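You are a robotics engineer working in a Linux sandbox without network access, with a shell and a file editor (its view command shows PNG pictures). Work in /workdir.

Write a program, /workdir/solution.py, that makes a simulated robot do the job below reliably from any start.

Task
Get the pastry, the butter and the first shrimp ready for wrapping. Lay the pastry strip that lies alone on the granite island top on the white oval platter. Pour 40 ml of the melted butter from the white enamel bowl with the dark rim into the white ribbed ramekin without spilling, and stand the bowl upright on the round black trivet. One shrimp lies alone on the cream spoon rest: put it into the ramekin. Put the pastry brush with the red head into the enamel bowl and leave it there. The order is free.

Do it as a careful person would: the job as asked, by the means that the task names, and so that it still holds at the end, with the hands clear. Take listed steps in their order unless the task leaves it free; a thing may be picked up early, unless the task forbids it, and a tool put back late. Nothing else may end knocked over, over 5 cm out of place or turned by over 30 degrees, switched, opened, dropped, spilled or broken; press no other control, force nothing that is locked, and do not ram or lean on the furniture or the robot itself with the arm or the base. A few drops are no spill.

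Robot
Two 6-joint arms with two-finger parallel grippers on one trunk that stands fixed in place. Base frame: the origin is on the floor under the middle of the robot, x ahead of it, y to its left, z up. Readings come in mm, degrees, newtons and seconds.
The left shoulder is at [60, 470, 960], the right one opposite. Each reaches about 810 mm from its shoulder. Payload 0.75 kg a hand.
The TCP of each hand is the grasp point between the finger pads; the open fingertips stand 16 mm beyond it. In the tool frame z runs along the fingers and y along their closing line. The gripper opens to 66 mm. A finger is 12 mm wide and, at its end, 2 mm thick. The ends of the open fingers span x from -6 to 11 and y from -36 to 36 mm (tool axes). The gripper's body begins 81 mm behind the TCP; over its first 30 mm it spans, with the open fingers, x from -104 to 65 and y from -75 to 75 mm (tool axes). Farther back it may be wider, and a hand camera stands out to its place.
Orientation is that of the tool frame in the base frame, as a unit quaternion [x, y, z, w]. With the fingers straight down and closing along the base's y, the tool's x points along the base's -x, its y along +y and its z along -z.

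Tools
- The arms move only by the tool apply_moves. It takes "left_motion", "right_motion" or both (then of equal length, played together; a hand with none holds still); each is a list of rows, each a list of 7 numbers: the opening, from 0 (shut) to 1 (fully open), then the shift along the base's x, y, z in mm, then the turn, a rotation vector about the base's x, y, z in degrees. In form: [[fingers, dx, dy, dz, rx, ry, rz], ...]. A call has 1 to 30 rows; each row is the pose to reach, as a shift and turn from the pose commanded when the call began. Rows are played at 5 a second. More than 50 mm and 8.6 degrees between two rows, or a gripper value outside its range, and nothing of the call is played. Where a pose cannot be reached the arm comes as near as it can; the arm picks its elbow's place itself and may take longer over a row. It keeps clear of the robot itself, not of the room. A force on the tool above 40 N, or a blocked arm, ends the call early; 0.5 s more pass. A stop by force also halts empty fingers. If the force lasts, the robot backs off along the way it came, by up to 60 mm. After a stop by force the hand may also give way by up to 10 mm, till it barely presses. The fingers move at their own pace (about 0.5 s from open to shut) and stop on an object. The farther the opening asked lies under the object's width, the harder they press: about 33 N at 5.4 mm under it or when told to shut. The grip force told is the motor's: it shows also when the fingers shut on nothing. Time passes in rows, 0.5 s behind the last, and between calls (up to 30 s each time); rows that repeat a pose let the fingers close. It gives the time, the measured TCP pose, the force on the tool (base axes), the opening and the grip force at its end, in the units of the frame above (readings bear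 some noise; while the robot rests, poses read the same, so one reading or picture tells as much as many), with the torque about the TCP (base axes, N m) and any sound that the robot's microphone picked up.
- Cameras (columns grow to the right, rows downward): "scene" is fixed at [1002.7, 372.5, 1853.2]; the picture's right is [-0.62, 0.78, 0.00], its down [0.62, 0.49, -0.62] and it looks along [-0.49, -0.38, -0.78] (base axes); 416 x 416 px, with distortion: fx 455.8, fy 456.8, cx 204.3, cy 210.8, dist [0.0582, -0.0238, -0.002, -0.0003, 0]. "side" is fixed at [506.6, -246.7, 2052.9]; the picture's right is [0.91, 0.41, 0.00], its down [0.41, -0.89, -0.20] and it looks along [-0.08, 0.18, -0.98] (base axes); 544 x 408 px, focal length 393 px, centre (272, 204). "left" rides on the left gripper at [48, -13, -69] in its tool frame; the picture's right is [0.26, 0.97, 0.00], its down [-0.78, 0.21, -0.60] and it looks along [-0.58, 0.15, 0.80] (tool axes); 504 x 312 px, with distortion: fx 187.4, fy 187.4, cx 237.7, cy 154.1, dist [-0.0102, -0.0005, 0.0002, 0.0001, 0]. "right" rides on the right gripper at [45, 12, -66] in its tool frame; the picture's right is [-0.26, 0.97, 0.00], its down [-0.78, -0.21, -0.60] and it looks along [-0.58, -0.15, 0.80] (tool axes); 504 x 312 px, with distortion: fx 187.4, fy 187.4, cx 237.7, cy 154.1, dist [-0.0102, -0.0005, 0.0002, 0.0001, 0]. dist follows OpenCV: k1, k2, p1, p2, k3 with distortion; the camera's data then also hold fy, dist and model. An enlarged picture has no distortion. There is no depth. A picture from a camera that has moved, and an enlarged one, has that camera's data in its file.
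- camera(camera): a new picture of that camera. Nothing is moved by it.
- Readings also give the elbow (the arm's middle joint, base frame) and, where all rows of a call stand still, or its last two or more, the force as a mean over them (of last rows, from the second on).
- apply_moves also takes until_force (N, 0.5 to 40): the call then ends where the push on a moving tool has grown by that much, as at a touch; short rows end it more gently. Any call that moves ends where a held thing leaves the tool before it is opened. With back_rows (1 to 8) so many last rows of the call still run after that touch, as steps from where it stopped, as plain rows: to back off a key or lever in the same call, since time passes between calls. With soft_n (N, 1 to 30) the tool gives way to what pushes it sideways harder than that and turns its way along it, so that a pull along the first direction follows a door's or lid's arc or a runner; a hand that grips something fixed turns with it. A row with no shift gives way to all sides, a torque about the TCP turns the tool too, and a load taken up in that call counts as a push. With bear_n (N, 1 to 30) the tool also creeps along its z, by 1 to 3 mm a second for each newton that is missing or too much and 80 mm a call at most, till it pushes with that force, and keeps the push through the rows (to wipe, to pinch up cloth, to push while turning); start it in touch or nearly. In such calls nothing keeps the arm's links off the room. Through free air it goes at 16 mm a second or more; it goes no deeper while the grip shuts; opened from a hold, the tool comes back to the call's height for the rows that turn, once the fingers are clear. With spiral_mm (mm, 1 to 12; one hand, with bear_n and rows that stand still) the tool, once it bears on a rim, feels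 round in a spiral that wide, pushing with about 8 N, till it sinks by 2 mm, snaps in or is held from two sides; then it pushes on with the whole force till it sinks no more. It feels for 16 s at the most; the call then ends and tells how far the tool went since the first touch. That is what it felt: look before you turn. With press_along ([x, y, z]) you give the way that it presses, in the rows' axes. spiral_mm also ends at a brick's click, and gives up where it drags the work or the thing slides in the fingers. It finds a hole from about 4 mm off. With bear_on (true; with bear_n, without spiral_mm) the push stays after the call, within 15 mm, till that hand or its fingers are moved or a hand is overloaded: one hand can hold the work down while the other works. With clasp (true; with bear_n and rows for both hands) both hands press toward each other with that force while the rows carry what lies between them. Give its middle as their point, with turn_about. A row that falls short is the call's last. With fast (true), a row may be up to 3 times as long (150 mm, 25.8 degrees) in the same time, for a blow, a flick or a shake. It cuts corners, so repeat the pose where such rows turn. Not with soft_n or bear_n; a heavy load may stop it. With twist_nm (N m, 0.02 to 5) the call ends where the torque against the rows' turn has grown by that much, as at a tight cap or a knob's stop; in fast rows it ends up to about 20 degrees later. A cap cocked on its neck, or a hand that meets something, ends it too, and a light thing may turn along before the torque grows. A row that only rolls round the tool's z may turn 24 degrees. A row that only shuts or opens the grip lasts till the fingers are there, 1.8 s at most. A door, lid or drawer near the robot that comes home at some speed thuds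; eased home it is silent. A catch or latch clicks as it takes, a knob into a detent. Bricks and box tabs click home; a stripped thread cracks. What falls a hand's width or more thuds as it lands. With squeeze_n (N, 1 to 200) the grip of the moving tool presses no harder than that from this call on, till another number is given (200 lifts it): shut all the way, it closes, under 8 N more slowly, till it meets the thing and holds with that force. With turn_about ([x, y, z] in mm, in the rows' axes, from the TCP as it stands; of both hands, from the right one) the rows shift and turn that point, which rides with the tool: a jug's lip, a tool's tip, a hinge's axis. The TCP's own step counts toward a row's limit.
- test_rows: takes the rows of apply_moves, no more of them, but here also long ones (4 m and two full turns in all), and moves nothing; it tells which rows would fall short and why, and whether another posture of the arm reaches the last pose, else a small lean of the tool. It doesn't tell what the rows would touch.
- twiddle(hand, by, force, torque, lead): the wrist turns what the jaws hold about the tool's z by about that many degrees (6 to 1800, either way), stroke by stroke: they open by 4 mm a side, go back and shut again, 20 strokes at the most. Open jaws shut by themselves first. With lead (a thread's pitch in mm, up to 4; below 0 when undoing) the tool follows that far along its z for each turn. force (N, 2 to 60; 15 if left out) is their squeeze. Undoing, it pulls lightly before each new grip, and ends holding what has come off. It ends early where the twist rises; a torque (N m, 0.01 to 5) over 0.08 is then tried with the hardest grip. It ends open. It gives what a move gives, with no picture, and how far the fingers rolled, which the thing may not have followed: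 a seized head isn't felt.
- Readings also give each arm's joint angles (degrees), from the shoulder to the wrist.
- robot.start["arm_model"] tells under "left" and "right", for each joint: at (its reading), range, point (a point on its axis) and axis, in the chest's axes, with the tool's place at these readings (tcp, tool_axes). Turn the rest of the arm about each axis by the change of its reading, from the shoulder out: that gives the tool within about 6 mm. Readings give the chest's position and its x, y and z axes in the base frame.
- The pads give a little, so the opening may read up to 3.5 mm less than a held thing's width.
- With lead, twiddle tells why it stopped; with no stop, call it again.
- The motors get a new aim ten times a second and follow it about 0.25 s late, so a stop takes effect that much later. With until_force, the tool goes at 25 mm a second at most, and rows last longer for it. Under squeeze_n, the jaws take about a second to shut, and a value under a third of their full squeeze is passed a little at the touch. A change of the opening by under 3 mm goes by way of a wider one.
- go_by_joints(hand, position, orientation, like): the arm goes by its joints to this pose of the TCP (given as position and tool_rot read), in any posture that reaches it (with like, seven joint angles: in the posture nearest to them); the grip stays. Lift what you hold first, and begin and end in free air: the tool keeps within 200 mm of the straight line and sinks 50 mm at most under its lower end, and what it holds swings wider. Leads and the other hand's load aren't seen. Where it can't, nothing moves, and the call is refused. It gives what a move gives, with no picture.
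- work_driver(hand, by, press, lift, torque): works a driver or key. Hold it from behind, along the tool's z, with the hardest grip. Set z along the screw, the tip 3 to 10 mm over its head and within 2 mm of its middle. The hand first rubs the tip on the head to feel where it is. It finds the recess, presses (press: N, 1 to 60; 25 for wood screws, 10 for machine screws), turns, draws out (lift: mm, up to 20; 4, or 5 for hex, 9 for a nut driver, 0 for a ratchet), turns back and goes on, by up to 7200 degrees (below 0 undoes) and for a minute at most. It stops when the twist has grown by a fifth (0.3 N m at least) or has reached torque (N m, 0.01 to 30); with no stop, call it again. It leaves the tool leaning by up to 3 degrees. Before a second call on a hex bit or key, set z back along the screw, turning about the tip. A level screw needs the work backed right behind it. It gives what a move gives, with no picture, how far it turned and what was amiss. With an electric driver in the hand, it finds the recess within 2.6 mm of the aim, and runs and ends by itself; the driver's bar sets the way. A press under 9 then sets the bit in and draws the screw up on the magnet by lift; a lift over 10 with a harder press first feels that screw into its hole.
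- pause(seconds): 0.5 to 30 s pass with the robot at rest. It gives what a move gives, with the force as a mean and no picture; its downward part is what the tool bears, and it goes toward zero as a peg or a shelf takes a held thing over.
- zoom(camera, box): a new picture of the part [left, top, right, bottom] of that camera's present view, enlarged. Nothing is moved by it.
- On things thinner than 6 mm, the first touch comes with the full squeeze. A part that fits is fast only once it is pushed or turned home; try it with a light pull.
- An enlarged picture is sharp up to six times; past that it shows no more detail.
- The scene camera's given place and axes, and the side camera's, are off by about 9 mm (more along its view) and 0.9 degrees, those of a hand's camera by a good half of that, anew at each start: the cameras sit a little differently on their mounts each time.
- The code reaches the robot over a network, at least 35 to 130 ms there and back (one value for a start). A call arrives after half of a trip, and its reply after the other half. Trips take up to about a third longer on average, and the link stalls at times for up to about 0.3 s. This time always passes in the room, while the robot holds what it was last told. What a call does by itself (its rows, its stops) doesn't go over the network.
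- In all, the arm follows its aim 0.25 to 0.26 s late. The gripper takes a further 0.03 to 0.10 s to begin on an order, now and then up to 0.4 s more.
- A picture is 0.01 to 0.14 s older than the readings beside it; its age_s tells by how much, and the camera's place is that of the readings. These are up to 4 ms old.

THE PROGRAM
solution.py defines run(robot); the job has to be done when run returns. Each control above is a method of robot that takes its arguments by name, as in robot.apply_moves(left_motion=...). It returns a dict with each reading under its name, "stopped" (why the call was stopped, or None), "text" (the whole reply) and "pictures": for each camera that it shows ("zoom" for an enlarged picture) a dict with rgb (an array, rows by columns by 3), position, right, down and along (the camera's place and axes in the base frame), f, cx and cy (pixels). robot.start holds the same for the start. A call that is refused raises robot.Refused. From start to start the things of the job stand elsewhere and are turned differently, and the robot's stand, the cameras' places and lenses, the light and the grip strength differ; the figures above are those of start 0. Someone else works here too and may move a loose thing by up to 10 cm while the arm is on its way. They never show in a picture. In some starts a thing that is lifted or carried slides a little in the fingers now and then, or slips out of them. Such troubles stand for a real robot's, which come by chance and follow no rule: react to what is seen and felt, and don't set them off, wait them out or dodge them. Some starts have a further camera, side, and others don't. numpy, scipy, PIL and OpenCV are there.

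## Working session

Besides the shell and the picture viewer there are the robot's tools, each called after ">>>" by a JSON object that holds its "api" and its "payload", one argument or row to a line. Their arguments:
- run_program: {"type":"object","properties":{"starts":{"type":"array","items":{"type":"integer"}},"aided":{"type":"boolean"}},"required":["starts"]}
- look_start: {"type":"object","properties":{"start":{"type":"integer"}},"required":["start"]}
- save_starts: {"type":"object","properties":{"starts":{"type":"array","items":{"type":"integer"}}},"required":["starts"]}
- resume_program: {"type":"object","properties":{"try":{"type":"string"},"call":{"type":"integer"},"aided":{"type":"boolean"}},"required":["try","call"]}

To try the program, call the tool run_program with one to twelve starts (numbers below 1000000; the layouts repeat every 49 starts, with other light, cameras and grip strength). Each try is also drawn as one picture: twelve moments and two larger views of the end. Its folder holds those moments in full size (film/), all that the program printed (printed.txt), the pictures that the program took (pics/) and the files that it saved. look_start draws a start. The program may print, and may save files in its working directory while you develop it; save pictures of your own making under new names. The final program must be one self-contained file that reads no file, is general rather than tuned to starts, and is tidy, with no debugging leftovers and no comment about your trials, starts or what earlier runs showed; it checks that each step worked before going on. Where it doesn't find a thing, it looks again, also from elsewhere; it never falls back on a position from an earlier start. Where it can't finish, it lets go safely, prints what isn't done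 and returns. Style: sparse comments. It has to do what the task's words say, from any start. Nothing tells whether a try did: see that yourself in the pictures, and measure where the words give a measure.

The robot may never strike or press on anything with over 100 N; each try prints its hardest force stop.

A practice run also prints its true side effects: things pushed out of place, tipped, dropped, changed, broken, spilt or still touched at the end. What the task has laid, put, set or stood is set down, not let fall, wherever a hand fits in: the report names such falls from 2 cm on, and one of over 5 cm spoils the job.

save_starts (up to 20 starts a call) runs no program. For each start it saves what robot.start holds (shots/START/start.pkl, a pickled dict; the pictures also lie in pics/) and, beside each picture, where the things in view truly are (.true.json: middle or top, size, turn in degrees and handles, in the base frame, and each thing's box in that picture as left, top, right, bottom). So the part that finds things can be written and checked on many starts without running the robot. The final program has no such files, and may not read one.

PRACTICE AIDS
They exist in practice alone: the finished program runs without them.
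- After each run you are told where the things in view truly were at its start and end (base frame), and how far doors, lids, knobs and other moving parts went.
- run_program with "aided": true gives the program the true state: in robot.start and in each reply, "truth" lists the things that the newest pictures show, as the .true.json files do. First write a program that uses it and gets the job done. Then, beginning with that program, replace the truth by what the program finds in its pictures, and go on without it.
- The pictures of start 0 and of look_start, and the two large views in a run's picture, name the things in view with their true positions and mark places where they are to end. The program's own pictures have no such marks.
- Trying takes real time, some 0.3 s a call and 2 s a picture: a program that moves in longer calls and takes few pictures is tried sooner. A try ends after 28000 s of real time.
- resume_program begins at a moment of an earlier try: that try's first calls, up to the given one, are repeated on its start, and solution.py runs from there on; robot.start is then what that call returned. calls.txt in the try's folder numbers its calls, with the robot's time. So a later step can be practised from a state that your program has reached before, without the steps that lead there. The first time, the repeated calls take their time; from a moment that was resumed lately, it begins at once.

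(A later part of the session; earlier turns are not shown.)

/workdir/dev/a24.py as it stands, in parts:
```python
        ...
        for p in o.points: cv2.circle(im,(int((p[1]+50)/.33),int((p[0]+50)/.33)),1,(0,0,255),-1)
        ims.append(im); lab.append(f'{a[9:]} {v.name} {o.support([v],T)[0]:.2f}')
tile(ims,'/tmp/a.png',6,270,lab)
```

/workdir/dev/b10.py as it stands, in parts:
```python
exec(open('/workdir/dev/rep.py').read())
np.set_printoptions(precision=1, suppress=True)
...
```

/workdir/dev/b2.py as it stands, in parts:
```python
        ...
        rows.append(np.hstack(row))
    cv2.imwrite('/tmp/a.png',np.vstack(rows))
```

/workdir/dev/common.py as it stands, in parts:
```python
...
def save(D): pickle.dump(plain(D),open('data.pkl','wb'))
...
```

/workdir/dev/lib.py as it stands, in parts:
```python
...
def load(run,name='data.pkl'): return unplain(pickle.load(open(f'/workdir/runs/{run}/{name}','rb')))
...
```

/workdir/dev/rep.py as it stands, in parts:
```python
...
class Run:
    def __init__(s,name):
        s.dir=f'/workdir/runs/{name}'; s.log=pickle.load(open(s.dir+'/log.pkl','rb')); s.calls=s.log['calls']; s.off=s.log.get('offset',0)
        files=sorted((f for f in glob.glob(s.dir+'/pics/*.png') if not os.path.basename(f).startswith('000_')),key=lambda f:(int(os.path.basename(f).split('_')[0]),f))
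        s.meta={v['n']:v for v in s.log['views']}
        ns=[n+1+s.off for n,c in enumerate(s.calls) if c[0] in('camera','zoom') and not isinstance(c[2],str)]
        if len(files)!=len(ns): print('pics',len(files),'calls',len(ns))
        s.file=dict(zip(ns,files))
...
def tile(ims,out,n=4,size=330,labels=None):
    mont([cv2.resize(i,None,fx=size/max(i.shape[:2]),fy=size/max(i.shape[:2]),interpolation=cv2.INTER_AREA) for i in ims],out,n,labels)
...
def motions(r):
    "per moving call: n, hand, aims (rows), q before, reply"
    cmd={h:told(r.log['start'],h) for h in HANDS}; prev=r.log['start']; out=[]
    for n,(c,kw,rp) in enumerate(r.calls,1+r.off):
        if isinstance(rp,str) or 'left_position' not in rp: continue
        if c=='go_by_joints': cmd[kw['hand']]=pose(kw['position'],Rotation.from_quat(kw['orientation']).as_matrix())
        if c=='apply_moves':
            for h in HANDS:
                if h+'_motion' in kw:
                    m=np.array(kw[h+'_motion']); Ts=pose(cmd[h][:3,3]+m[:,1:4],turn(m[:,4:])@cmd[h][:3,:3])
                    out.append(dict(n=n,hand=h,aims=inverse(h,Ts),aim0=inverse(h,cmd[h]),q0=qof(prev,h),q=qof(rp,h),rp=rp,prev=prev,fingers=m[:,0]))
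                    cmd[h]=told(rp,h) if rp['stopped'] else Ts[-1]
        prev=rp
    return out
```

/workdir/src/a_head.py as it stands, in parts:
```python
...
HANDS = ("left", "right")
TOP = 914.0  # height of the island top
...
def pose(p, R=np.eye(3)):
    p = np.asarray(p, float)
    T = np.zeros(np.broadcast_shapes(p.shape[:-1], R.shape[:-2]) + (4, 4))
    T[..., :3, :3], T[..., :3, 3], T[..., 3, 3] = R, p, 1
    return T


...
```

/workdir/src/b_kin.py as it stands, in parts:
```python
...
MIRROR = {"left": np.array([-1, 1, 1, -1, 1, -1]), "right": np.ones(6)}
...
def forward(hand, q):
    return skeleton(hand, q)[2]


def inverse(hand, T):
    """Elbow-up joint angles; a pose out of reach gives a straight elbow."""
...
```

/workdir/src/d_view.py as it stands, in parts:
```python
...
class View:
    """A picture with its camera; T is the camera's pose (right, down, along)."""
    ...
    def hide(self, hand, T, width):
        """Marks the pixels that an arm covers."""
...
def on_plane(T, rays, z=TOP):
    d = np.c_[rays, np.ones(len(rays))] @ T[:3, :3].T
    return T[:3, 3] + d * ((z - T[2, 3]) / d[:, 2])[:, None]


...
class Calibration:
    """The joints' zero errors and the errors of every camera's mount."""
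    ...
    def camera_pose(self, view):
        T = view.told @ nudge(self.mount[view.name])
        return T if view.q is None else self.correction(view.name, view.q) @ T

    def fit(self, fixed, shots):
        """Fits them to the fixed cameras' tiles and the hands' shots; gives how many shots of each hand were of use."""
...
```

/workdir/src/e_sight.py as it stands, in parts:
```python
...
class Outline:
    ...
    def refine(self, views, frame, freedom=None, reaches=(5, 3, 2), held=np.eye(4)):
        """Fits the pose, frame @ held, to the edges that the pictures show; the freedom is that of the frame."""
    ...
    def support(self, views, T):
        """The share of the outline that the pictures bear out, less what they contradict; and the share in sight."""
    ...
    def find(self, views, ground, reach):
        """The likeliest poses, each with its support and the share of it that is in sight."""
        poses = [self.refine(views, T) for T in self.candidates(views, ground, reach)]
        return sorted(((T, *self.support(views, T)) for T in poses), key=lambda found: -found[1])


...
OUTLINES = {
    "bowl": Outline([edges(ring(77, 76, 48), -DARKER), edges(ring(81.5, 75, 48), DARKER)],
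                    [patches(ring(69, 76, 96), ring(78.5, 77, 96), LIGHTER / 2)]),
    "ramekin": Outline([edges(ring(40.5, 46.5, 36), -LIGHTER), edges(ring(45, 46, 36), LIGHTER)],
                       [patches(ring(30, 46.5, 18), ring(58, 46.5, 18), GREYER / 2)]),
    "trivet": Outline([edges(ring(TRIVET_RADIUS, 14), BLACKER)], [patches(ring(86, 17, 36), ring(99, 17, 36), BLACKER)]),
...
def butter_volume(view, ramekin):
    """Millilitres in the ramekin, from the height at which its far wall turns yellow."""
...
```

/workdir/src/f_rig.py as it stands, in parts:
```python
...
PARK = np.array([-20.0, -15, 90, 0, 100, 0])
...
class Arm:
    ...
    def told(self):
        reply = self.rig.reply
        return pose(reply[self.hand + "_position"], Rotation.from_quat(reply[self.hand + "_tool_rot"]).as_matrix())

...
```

>>> {"api": "run_program", "payload": {
  "starts": [2000,2001,2002,2003,2004,2005,2006,2007,2008,2009,2010,2011]
}}

```text
start 2000: the program ran to its end; ended at 536 s after 467 calls; force stops 0; side effects: none; picture: runs/039_start2000/film.png
truly, at the start (base frame, mm): kataifi pastry strip middle [478.0, 101.0, 919.0]; serving platter middle [510.0, 250.0, 928.0], turned -90.0 degrees; white enamel bowl middle [490.0, -150.0, 953.0], turned -90.0 degrees; ramekin middle [500.0, 0.0, 937.0], turned -90.0 degrees; trivet middle [325.0, -72.0, 923.0], turned -90.0 degrees; peeled shrimp middle [584.0, 33.0, 932.0]; pastry brush middle [595.0, -384.0, 920.0], turned 66.0 degrees; cream spoon rest middle [624.0, 32.0, 941.0], turned -90.0 degrees
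truly, at the end (base frame, mm): kataifi pastry strip middle [507.0, 259.0, 927.0]; serving platter middle [510.0, 250.0, 928.0], turned -90.0 degrees; white enamel bowl middle [326.0, -68.0, 971.0], turned -101.0 degrees; ramekin middle [500.0, 0.0, 937.0], turned -90.0 degrees; trivet middle [325.0, -72.0, 923.0], turned -90.0 degrees; peeled shrimp middle [506.0, -3.0, 931.0]; pastry brush middle [334.0, -15.0, 999.0], turned -101.0 degrees; lemon middle [640.0, -660.0, 942.0], turned -60.0 degrees; garlic bulb middle [630.0, -760.0, 940.0], turned -90.0 degrees

start 2001: the program ran to its end; ended at 720 s after 590 calls; force stops 0; side effects: none; picture: runs/039_start2001/film.png
truly, at the start (base frame, mm): kataifi pastry strip middle [528.0, 51.0, 919.0]; serving platter middle [560.0, 200.0, 928.0], turned -90.0 degrees; white enamel bowl middle [540.0, -200.0, 953.0], turned -90.0 degrees; ramekin middle [550.0, -50.0, 937.0], turned -90.0 degrees; trivet middle [375.0, -122.0, 923.0], turned -90.0 degrees; peeled shrimp middle [634.0, -17.0, 932.0]; pastry brush middle [643.0, -407.0, 920.0], turned -85.0 degrees
truly, at the end (base frame, mm): kataifi pastry strip middle [572.0, 195.0, 927.0]; serving platter middle [560.0, 200.0, 928.0], turned -90.0 degrees; white enamel bowl middle [378.0, -119.0, 971.0], turned -90.0 degrees; ramekin middle [556.0, -50.0, 937.0], turned -93.0 degrees; trivet middle [375.0, -122.0, 923.0], turned -90.0 degrees; peeled shrimp middle [566.0, -45.0, 930.0]; pastry brush middle [388.0, -64.0, 1002.0], turned -98.0 degrees; lemon middle [690.0, -710.0, 942.0], turned -60.0 degrees

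start 2002: the program ran to its end; ended at 605 s after 520 calls; force stops 0; side effects: none; picture: runs/039_start2002/film.png
truly, at the start (base frame, mm): kataifi pastry strip middle [478.0, 51.0, 919.0]; serving platter middle [510.0, 200.0, 928.0], turned -90.0 degrees; white enamel bowl middle [526.0, -227.0, 953.0], turned 86.0 degrees; ramekin middle [500.0, -50.0, 937.0], turned -90.0 degrees; trivet middle [325.0, -122.0, 923.0], turned -90.0 degrees; peeled shrimp middle [584.0, -17.0, 932.0]; pastry brush middle [454.0, -432.0, 920.0], turned -120.0 degrees; cream spoon rest middle [624.0, -18.0, 941.0], turned -90.0 degrees
truly, at the end (base frame, mm): kataifi pastry strip middle [510.0, 202.0, 926.0]; serving platter middle [510.0, 200.0, 928.0], turned -90.0 degrees; white enamel bowl middle [324.0, -122.0, 971.0], turned 87.0 degrees; ramekin middle [485.0, -82.0, 937.0], turned -92.0 degrees; trivet middle [325.0, -122.0, 923.0], turned -90.0 degrees; peeled shrimp middle [487.0, -75.0, 930.0]; pastry brush middle [322.0, -63.0, 1003.0], turned -91.0 degrees; lemon middle [640.0, -710.0, 942.0], turned -60.0 degrees; garlic bulb middle [630.0, -810.0, 940.0], turned -90.0 degrees

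start 2003: the program ran to its end; ended at 694 s after 592 calls; force stops 0; side effects: none; picture: runs/039_start2003/film.png
truly, at the start (base frame, mm): kataifi pastry strip middle [528.0, 51.0, 919.0]; serving platter middle [560.0, 200.0, 928.0], turned -90.0 degrees; white enamel bowl middle [540.0, -200.0, 953.0], turned -90.0 degrees; ramekin middle [550.0, -50.0, 937.0], turned -90.0 degrees; trivet middle [375.0, -122.0, 923.0], turned -90.0 degrees; peeled shrimp middle [634.0, -17.0, 932.0]; pastry brush middle [603.0, -403.0, 920.0], turned 58.0 degrees
truly, at the end (base frame, mm): kataifi pastry strip middle [571.0, 193.0, 927.0]; serving platter middle [560.0, 200.0, 928.0], turned -90.0 degrees; white enamel bowl middle [379.0, -119.0, 971.0], turned -106.0 degrees; ramekin middle [554.0, -53.0, 937.0], turned -89.0 degrees; trivet middle [375.0, -122.0, 923.0], turned -90.0 degrees; peeled shrimp middle [562.0, -42.0, 930.0]; pastry brush middle [397.0, -67.0, 1000.0], turned -109.0 degrees; lemon middle [690.0, -710.0, 942.0], turned -60.0 degrees

start 2004: the program ran to its end; ended at 643 s after 555 calls; force stops 0; side effects: none; picture: runs/039_start2004/film.png
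truly, at the start (base frame, mm): kataifi pastry strip middle [528.0, 1.0, 919.0]; serving platter middle [560.0, 150.0, 928.0], turned -90.0 degrees; white enamel bowl middle [554.0, -297.0, 953.0], turned 10.0 degrees; ramekin middle [550.0, -100.0, 937.0], turned -90.0 degrees; trivet middle [382.0, -273.0, 923.0], turned -90.0 degrees; peeled shrimp middle [634.0, -67.0, 932.0]; pastry brush middle [594.0, -492.0, 920.0], turned -37.0 degrees
truly, at the end (base frame, mm): kataifi pastry strip middle [567.0, 140.0, 927.0]; serving platter middle [560.0, 150.0, 928.0], turned -90.0 degrees; white enamel bowl middle [387.0, -272.0, 971.0], turned 5.0 degrees; ramekin middle [550.0, -100.0, 937.0], turned -85.0 degrees; trivet middle [382.0, -273.0, 923.0], turned -90.0 degrees; peeled shrimp middle [557.0, -89.0, 930.0]; pastry brush middle [386.0, -213.0, 1003.0], turned -93.0 degrees

start 2005: the program ran to its end; ended at 720 s after 597 calls; force stops 0; side effects: none; picture: runs/039_start2005/film.png
truly, at the start (base frame, mm): kataifi pastry strip middle [578.0, 51.0, 919.0]; serving platter middle [610.0, 200.0, 928.0], turned -90.0 degrees; white enamel bowl middle [615.0, -237.0, 953.0], turned 158.0 degrees; ramekin middle [600.0, -50.0, 937.0], turned -90.0 degrees; trivet middle [431.0, -92.0, 923.0], turned 1.0 degrees; peeled shrimp middle [684.0, -17.0, 932.0]; pastry brush middle [620.0, -456.0, 920.0], turned 137.0 degrees
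truly, at the end (base frame, mm): kataifi pastry strip middle [598.0, 203.0, 926.0]; serving platter middle [610.0, 200.0, 928.0], turned -90.0 degrees; white enamel bowl middle [431.0, -97.0, 971.0], turned 155.0 degrees; ramekin middle [600.0, -50.0, 937.0], turned -93.0 degrees; trivet middle [431.0, -92.0, 923.0], turned 1.0 degrees; peeled shrimp middle [613.0, -48.0, 930.0]; pastry brush middle [438.0, -40.0, 1002.0], turned -100.0 degrees

start 2006: the program ran to its end; ended at 661 s after 563 calls; force stops 0; side effects: none; picture: runs/039_start2006/film.png
truly, at the start (base frame, mm): kataifi pastry strip middle [528.0, 51.0, 919.0]; serving platter middle [560.0, 200.0, 928.0], turned -90.0 degrees; white enamel bowl middle [540.0, -200.0, 953.0], turned -90.0 degrees; ramekin middle [550.0, -50.0, 937.0], turned -90.0 degrees; trivet middle [375.0, -122.0, 923.0], turned -90.0 degrees; peeled shrimp middle [634.0, -17.0, 932.0]; pastry brush middle [499.0, -416.0, 920.0], turned 89.0 degrees
truly, at the end (base frame, mm): kataifi pastry strip middle [567.0, 196.0, 927.0]; serving platter middle [560.0, 200.0, 928.0], turned -90.0 degrees; white enamel bowl middle [373.0, -121.0, 971.0], turned -84.0 degrees; ramekin middle [549.0, -47.0, 937.0], turned -94.0 degrees; trivet middle [375.0, -122.0, 923.0], turned -90.0 degrees; peeled shrimp middle [558.0, -45.0, 930.0]; pastry brush middle [372.0, -66.0, 1001.0], turned -91.0 degrees; lemon middle [690.0, -710.0, 942.0], turned -60.0 degrees

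start 2007: the program ran to its end; ended at 712 s after 557 calls; force stops 0; side effects: none; picture: runs/039_start2007/film.png
truly, at the start (base frame, mm): kataifi pastry strip middle [478.0, 51.0, 919.0]; serving platter middle [510.0, 200.0, 928.0], turned -90.0 degrees; white enamel bowl middle [584.0, -197.0, 953.0], turned -93.0 degrees; ramekin middle [500.0, -50.0, 937.0], turned -90.0 degrees; trivet middle [325.0, -122.0, 923.0], turned -90.0 degrees; peeled shrimp middle [584.0, -17.0, 932.0]; pastry brush middle [356.0, -293.0, 920.0], turned 10.0 degrees; cream spoon rest middle [624.0, -18.0, 941.0], turned -90.0 degrees
truly, at the end (base frame, mm): kataifi pastry strip middle [529.0, 214.0, 926.0]; serving platter middle [510.0, 200.0, 928.0], turned -90.0 degrees; white enamel bowl middle [325.0, -119.0, 971.0], turned -86.0 degrees; ramekin middle [493.0, -84.0, 937.0], turned -91.0 degrees; trivet middle [325.0, -122.0, 923.0], turned -90.0 degrees; peeled shrimp middle [497.0, -73.0, 930.0]; pastry brush middle [324.0, -66.0, 999.0], turned -90.0 degrees; lemon middle [640.0, -710.0, 942.0], turned -60.0 degrees; garlic bulb middle [630.0, -810.0, 940.0], turned -90.0 degrees

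start 2008: the program ran to its end; ended at 572 s after 469 calls; force stops 0; side effects: none; picture: runs/039_start2008/film.png
truly, at the start (base frame, mm): kataifi pastry strip middle [528.0, 101.0, 919.0]; serving platter middle [560.0, 250.0, 928.0], turned -90.0 degrees; white enamel bowl middle [598.0, -171.0, 953.0], turned 142.0 degrees; ramekin middle [550.0, 0.0, 937.0], turned -90.0 degrees; trivet middle [390.0, -159.0, 923.0], turned -171.0 degrees; peeled shrimp middle [634.0, 33.0, 932.0]; pastry brush middle [572.0, -393.0, 920.0], turned -44.0 degrees
truly, at the end (base frame, mm): kataifi pastry strip middle [566.0, 262.0, 926.0]; serving platter middle [560.0, 250.0, 928.0], turned -90.0 degrees; white enamel bowl middle [393.0, -154.0, 971.0], turned 136.0 degrees; ramekin middle [550.0, 1.0, 937.0], turned -89.0 degrees; trivet middle [390.0, -159.0, 923.0], turned -171.0 degrees; peeled shrimp middle [556.0, 0.0, 934.0]; pastry brush middle [384.0, -104.0, 999.0], turned -78.0 degrees; lemon middle [690.0, -660.0, 942.0], turned -60.0 degrees

start 2009: the program ran to its end; ended at 657 s after 543 calls; force stops 1, the hardest at 40 N; side effects: none; picture: runs/039_start2009/film.png
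truly, at the start (base frame, mm): kataifi pastry strip middle [578.0, 101.0, 919.0]; serving platter middle [610.0, 250.0, 928.0], turned -90.0 degrees; white enamel bowl middle [661.0, -208.0, 953.0], turned -174.0 degrees; ramekin middle [600.0, 0.0, 937.0], turned -90.0 degrees; trivet middle [425.0, -72.0, 923.0], turned -90.0 degrees; peeled shrimp middle [684.0, 33.0, 932.0]; pastry brush middle [589.0, -378.0, 920.0], turned 171.0 degrees
truly, at the end (base frame, mm): kataifi pastry strip middle [620.0, 260.0, 926.0]; serving platter middle [610.0, 250.0, 928.0], turned -90.0 degrees; white enamel bowl middle [428.0, -67.0, 971.0], turned 172.0 degrees; ramekin middle [574.0, -19.0, 937.0], turned -92.0 degrees; trivet middle [425.0, -72.0, 923.0], turned -90.0 degrees; peeled shrimp middle [577.0, -19.0, 931.0]; pastry brush middle [448.0, -16.0, 1000.0], turned -110.0 degrees

start 2010: the program ran to its end; ended at 682 s after 584 calls; force stops 0; side effects: none; picture: runs/039_start2010/film.png
truly, at the start (base frame, mm): kataifi pastry strip middle [478.0, 101.0, 919.0]; serving platter middle [510.0, 250.0, 928.0], turned -90.0 degrees; white enamel bowl middle [490.0, -150.0, 953.0], turned -90.0 degrees; ramekin middle [500.0, 0.0, 937.0], turned -90.0 degrees; trivet middle [330.0, -29.0, 923.0], turned -96.0 degrees; peeled shrimp middle [584.0, 33.0, 932.0]; pastry brush middle [527.0, -294.0, 920.0], turned -165.0 degrees; cream spoon rest middle [624.0, 32.0, 941.0], turned -90.0 degrees
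truly, at the end (base frame, mm): kataifi pastry strip middle [509.0, 254.0, 927.0]; serving platter middle [510.0, 250.0, 928.0], turned -90.0 degrees; white enamel bowl middle [333.0, -28.0, 971.0], turned -97.0 degrees; ramekin middle [497.0, 5.0, 937.0], turned -88.0 degrees; trivet middle [330.0, -29.0, 923.0], turned -96.0 degrees; peeled shrimp middle [504.0, -1.0, 931.0]; pastry brush middle [341.0, 27.0, 1000.0], turned -98.0 degrees; lemon middle [640.0, -660.0, 942.0], turned -60.0 degrees; garlic bulb middle [630.0, -760.0, 940.0], turned -90.0 degrees

start 2011: the program ran to its end; ended at 678 s after 516 calls; force stops 0; side effects: none; picture: runs/039_start2011/film.png
truly, at the start (base frame, mm): kataifi pastry strip middle [478.0, 51.0, 919.0]; serving platter middle [510.0, 200.0, 928.0], turned -90.0 degrees; white enamel bowl middle [521.0, -212.0, 953.0], turned -2.0 degrees; ramekin middle [500.0, -50.0, 937.0], turned -90.0 degrees; trivet middle [342.0, -155.0, 923.0], turned 163.0 degrees; peeled shrimp middle [584.0, -17.0, 932.0]; pastry brush middle [505.0, -445.0, 920.0], turned 39.0 degrees; cream spoon rest middle [624.0, -18.0, 941.0], turned -90.0 degrees
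truly, at the end (base frame, mm): kataifi pastry strip middle [516.0, 208.0, 926.0]; serving platter middle [510.0, 200.0, 928.0], turned -90.0 degrees; white enamel bowl middle [345.0, -152.0, 971.0], turned 2.0 degrees; ramekin middle [488.0, -81.0, 937.0], turned -93.0 degrees; trivet middle [342.0, -155.0, 923.0], turned 163.0 degrees; peeled shrimp middle [494.0, -70.0, 930.0]; pastry brush middle [357.0, -99.0, 1000.0], turned -100.0 degrees; lemon middle [640.0, -710.0, 942.0], turned -60.0 degrees; garlic bulb middle [630.0, -810.0, 940.0], turned -90.0 degrees
```

```bash
cd /workdir; cat runs/039_start20*/printed.txt | wc -c; ls runs/039_start2000 runs/039_start2000/film; cat > dev/b12.py <<'E'
exec(open('/workdir/dev/rep.py').read())
import json
ims=[];labs=[];ends=[]
for d in sorted(glob.glob(f'/workdir/runs/{sys.argv[1]}_*')):
    calls=[l.split()[-1] for l in open(d+'/calls.txt') if l[0].isdigit()]
    files=sorted((f for f in glob.glob(d+'/pics/*.png') if not os.path.basename(f).startswith('000_')),key=lambda f:(int(os.path.basename(f).split('_')[0]),f))
    ns=[n for n,c in enumerate(calls) if c in('camera','zoom')]
    file=dict(zip(ns,files)); assert len(ns)==len(files),(len(ns),len(files))
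    n=max(n for n in ns if calls[n-1]=='pause'); f=file[n]
    p=json.load(open(f[:-4]+'.json')); p['rgb']=np.array(Image.open(f).convert('RGB')); v=View(p,'left'); v.q=np.zeros(6)
    c=on_plane(v.T,((v.size/2-v.centre)/v.f)[None],TOP+25)[0]
    o=OUTLINES['ramekin']; T,s,seen=o.find([v],pose([*c[:2],TOP]),(30,30))[0]
    T=o.refine([v],T,[12,12,12,4,4,0],(8,5,3,2,2))
    ml=butter_volume(v,T); print(os.path.basename(d),f'{ml:.1f} ml',f'{o.support([v],T)[0]:.2f}')
    ims.append(v.rgb); labs.append(f'{d[-4:]} {ml:.1f}')
tile(ims,'/tmp/a.png',6,230,labs)
E
python3 dev/b12.py 039
```

```text
0
runs/039_start2000:
calls.txt
film
film.png
pics
printed.txt
solution.py

runs/039_start2000/film:
00_0s.png
01_24s.png
02_78s.png
03_106s.png
04_138s.png
05_164s.png
06_206s.png
07_244s.png
08_302s.png
09_387s.png
10_455s.png
11_536s.png
039_start2000 57.3 ml 0.72
039_start2001 66.4 ml 0.63
039_start2002 20.5 ml 0.55
039_start2003 49.2 ml 0.66
039_start2004 3.3 ml 0.49
039_start2005 57.8 ml 0.68
039_start2006 61.2 ml 0.60
039_start2007 68.3 ml 0.48
039_start2008 34.4 ml 0.46
039_start2009 45.9 ml 0.78
039_start2010 59.7 ml 0.69
039_start2011 35.4 ml 0.68
```

```bash
cd /workdir; cat > dev/b12.py <<'E'
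exec(open('/workdir/dev/rep.py').read())
import json
from multiprocessing import Pool
st=pickle.load(open('/workdir/shots/0/start.pkl','rb'))
MOUNT={h:np.linalg.inv(told(st,h))@View(st['pictures'][h],h).told for h in HANDS}
def one(d):
    calls=[l.split()[-1] for l in open(d+'/calls.txt') if l[0].isdigit()]
    files=sorted((f for f in glob.glob(d+'/pics/*.png') if not os.path.basename(f).startswith('000_')),key=lambda f:(int(os.path.basename(f).split('_')[0]),f))
    ns=[n for n,c in enumerate(calls) if c in('camera','zoom')]; file=dict(zip(ns,files)); assert len(ns)==len(files)
    first={os.path.basename(f)[4:-5]:json.load(open(f)) for f in glob.glob(d+'/pics/000_*.json')}
    def load(n,hand=None):
        f=file[n]; p=json.load(open(f[:-4]+'.json')); p['rgb']=np.array(Image.open(f).convert('RGB'))
        name=hand or next(k for k in first if k not in HANDS and np.allclose(first[k]['position'],p['position'],atol=1))
        v=View(p,name)
        if hand: v.tool=v.told@np.linalg.inv(MOUNT[hand]); v.q=inverse(hand,v.tool)
        return v
    k=next(n for n in ns if calls[n]=='camera'); fixed={}
    for n in ns:
        if n<k:
            v=load(n); fixed.setdefault(v.name,[]).append(v)
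            for h in HANDS: v.hide(h,forward(h,PARK*MIRROR[h]),66)
    shots=[load(n,HANDS[i%2]) for i,n in enumerate([n for n in ns if n>=k][:14])]
    for a,b in zip(shots[::2],shots[1::2]):
        for v in (a,b):
            for w in (a,b): v.hide(w.name,w.tool,66)
    cal=Calibration(list(fixed)); cal.fit(fixed,shots)
    n=max(n for n in ns if calls[n-1]=='pause'); v=load(n,'left'); v.T=cal.camera_pose(v)
    c=on_plane(v.T,((v.size/2-v.centre)/v.f)[None],TOP+25)[0]
    o=OUTLINES['ramekin']; T,s,seen=o.find([v],pose([*c[:2],TOP]),(30,30))[0]
    T=o.refine([v],T,[4,4,0,0,0,0],(8,5,3,2)); ml=butter_volume(v,T)
    print(os.path.basename(d),f'{ml:.1f} ml',f'support {s:.2f}',list(fixed),flush=True)
    return v.rgb,f'{d[-4:]} {ml:.1f}'
with Pool(4) as P: R=P.map(one,sorted(glob.glob(f'/workdir/runs/{sys.argv[1]}_*')))
tile([r[0] for r in R],'/tmp/a.png',6,230,[r[1] for r in R])
E
nproc; time OMP_NUM_THREADS=1 python3 dev/b12.py 039; python3 - <<'E'
from PIL import Image
import glob
fs=sorted(glob.glob('/workdir/runs/039_*/film/11_*.png')); print(Image.open(fs[0]).size)
E
```

```text
2
039_start2000 40.6 ml support 0.56 ['scene', 'side']
039_start2001 41.6 ml support 0.64 ['scene', 'side']
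039_start2003 42.5 ml support 0.55 ['scene', 'side']
039_start2002 37.7 ml support 0.60 ['scene', 'side']
039_start2004 41.1 ml support 0.51 ['scene', 'side']
039_start2007 39.7 ml support 0.60 ['scene', 'side']
039_start2006 40.6 ml support 0.36 ['scene', 'side']
039_start2005 41.6 ml support 0.66 ['scene', 'side']
039_start2009 38.2 ml support 0.75 ['scene', 'side']
039_start2008 39.7 ml support 0.43 ['scene', 'side']
039_start2010 39.2 ml support 0.52 ['scene', 'side']
039_start2011 36.8 ml support 0.66 ['scene', 'side']
(640, 400)
real	1m11.566s
user	2m11.888s
sys	0m7.765s
```

View /tmp/a.png

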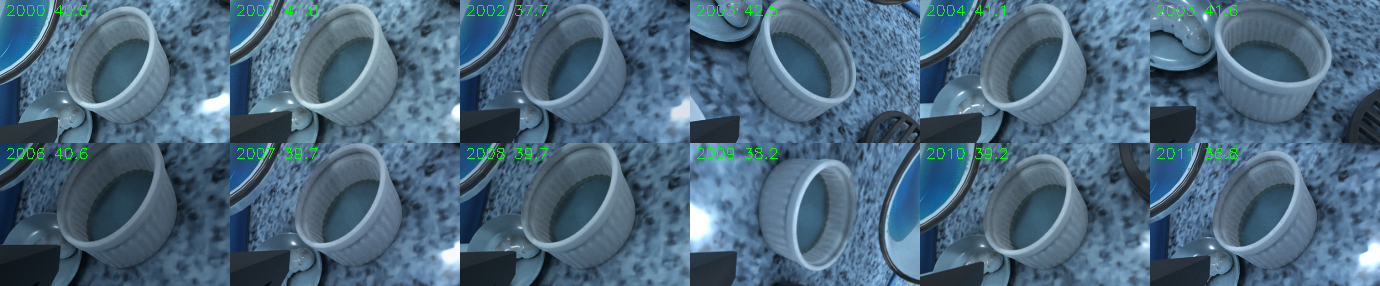

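```bash
cd /workdir; python3 - <<'E'
from PIL import Image, ImageDraw
import glob
ds=sorted(glob.glob('/workdir/runs/039_*'))
W=Image.new('RGB',(4*400,3*300))
for i,d in enumerate(ds):
    im=Image.open(glob.glob(d+'/film/11_*.png')[0]).convert('RGB')
    c=im.crop((120,90,520,390)); ImageDraw.Draw(c).text((3,3),d[-4:],fill=(0,255,0)); W.paste(c,(i%4*400,i//4*300))
W.save('/tmp/a.png')
W=Image.new('RGB',(6*260,4*200))
import os
for i,d in enumerate(ds):
    fs=sorted((f for f in glob.glob(d+'/pics/*.png')),key=lambda f:(int(os.path.basename(f).split('_')[0]),f))
    print(d[-4:],[os.path.basename(f) for f in fs[-4:]],end=' ')
E
```

```text
2000 ['497_zoom.png', '498_zoom.png', '499_zoom.png', '500_zoom.png'] 2001 ['624_zoom.png', '625_zoom.png', '626_zoom.png', '627_zoom.png'] 2002 ['553_zoom.png', '554_zoom.png', '555_zoom.png', '556_zoom.png'] 2003 ['626_zoom.png', '627_zoom.png', '628_zoom.png', '629_zoom.png'] 2004 ['588_zoom.png', '589_zoom.png', '590_zoom.png', '591_zoom.png'] 2005 ['632_zoom.png', '633_zoom.png', '634_zoom.png', '635_zoom.png'] 2006 ['598_zoom.png', '599_zoom.png', '600_zoom.png', '601_zoom.png'] 2007 ['591_zoom.png', '592_zoom.png', '593_zoom.png', '594_zoom.png'] 2008 ['498_zoom.png', '499_zoom.png', '500_zoom.png', '501_zoom.png'] 2009 ['576_zoom.png', '577_zoom.png', '578_zoom.png', '579_zoom.png'] 2010 ['618_zoom.png', '619_zoom.png', '620_zoom.png', '621_zoom.png'] 2011 ['550_zoom.png', '551_zoom.png', '552_zoom.png', '553_zoom.png'] 
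```

View /tmp/a.png

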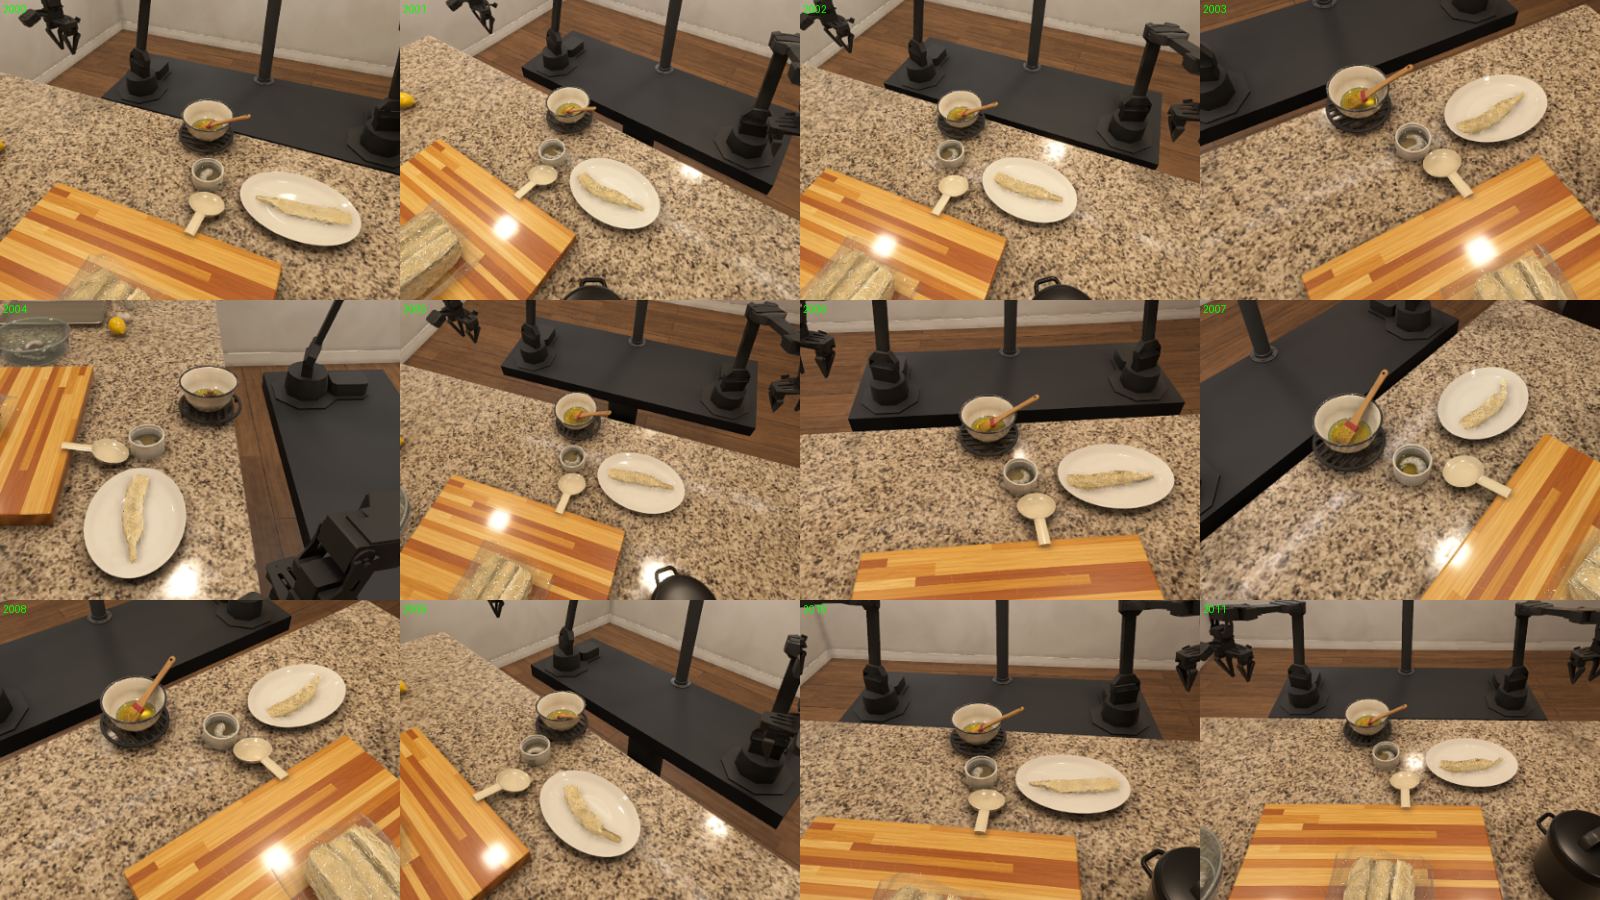

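```bash
cd /workdir; for d in runs/039_*; do echo -n "${d: -4}: "; grep go_by $d/calls.txt | awk '{printf "%s(%ss) ", $1, $2}'; echo; done; echo "starts without side:"; for d in shots/* runs/0*; do [ -d $d/pics ] && [ ! -e $d/pics/000_side.png ] && echo -n "$d "; done; echo; ls -d shots/* | wc -l; python3 - <<'E'
from PIL import Image
import glob,os
W=Image.new('RGB',(4*330,2*260))
for j,s in enumerate((2004,2009)):
    fs=sorted(glob.glob(f'/workdir/runs/039_start{s}/pics/*.png'),key=lambda f:(int(os.path.basename(f).split('_')[0]),f))
    for i,f in enumerate(fs[-4:]):
        im=Image.open(f).convert('RGB'); im.thumbnail((330,260)); W.paste(im,(i*330,j*260))
W.save('/tmp/a.png')
E
```

```text
2000: 1(2.3s) 2(4.6s) 
2001: 1(1.2s) 2(3.5s) 104(141.9s) 105(142.7s) 113(160.3s) 114(161.2s) 116(164.5s) 117(165.3s) 120(169.5s) 121(170.3s) 
2002: 1(1.1s) 2(3.3s) 
2003: 1(1.1s) 2(3.2s) 105(136.2s) 106(136.9s) 
2004: 1(1.2s) 2(3.0s) 98(129.7s) 99(130.5s) 
2005: 1(1.1s) 2(3.2s) 
2006: 1(2.3s) 2(4.4s) 
2007: 1(1.2s) 2(3.5s) 88(126.0s) 89(126.8s) 468(602.7s) 470(610.2s) 
2008: 1(1.2s) 2(3.5s) 
2009: 1(1.2s) 2(3.5s) 421(505.3s) 422(506.1s) 
2010: 1(1.2s) 2(3.6s) 485(564.0s) 487(569.1s) 
2011: 1(1.2s) 2(3.4s) 
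starts without side:
runs/020_start1012 runs/021_start1 runs/022_start1 runs/023_start1012 runs/024_start1 runs/025_start1012 runs/027_start1012 runs/032_start1 runs/033_start1012 runs/034_start1012 runs/038_start216 
60
```

View /tmp/a.png

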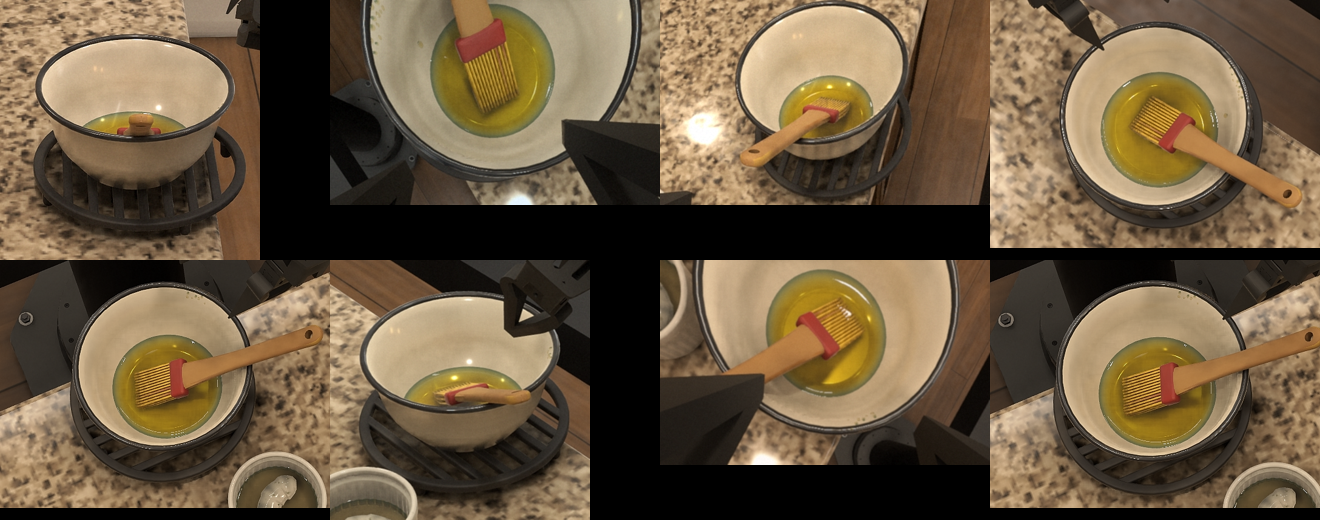

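```bash
cd /workdir; md5sum solution.py; python3 - <<'E'
from PIL import Image, ImageDraw
import glob,os
W=Image.new('RGB',(6*260,2*220))
for j,(s,n0) in enumerate(((2007,466),(2010,483))):
    d=f'/workdir/runs/039_start{s}'
    calls=[l.split()[-1] for l in open(d+'/calls.txt') if l[0].isdigit()]
    print(s,[(n+1,c[:2]) for n,c in enumerate(calls) if n0-22<n<n0+6])
    files=sorted((f for f in glob.glob(d+'/pics/*.png') if not os.path.basename(f).startswith('000_')),key=lambda f:(int(os.path.basename(f).split('_')[0]),f))
    file=dict(zip([n+1 for n,c in enumerate(calls) if c in('camera','zoom')],files))
    ns=[n for n in file if n<=n0]; ns=ns[-8:-6]+ns[-4:]
    for i,n in enumerate(ns):
        im=Image.open(file[n]).convert('RGB'); im.thumbnail((260,220)); ImageDraw.Draw(im).text((2,2),str(n),fill=(0,255,0)); W.paste(im,(i*260,j*220))
W.save('/tmp/a.png')
E
```

```text
3efa8cf090b3fd2c29089669ae528c0a  solution.py
2007 [(446, 'ap'), (447, 'zo'), (448, 'zo'), (449, 'zo'), (450, 'zo'), (451, 'ap'), (452, 'ap'), (453, 'ap'), (454, 'zo'), (455, 'zo'), (456, 'zo'), (457, 'zo'), (458, 'ap'), (459, 'ap'), (460, 'ap'), (461, 'ap'), (462, 'ap'), (463, 'ap'), (464, 'ap'), (465, 'ap'), (466, 'ap'), (467, 'ap'), (468, 'go'), (469, 'ap'), (470, 'go'), (471, 'zo'), (472, 'zo')]
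2010 [(463, 'ap'), (464, 'zo'), (465, 'zo'), (466, 'zo'), (467, 'ap'), (468, 'ap'), (469, 'zo'), (470, 'zo'), (471, 'zo'), (472, 'ap'), (473, 'ap'), (474, 'zo'), (475, 'zo'), (476, 'zo'), (477, 'ap'), (478, 'ap'), (479, 'zo'), (480, 'zo'), (481, 'zo'), (482, 'ap'), (483, 'ap'), (484, 'ap'), (485, 'go'), (486, 'ap'), (487, 'go'), (488, 'zo'), (489, 'zo')]
```

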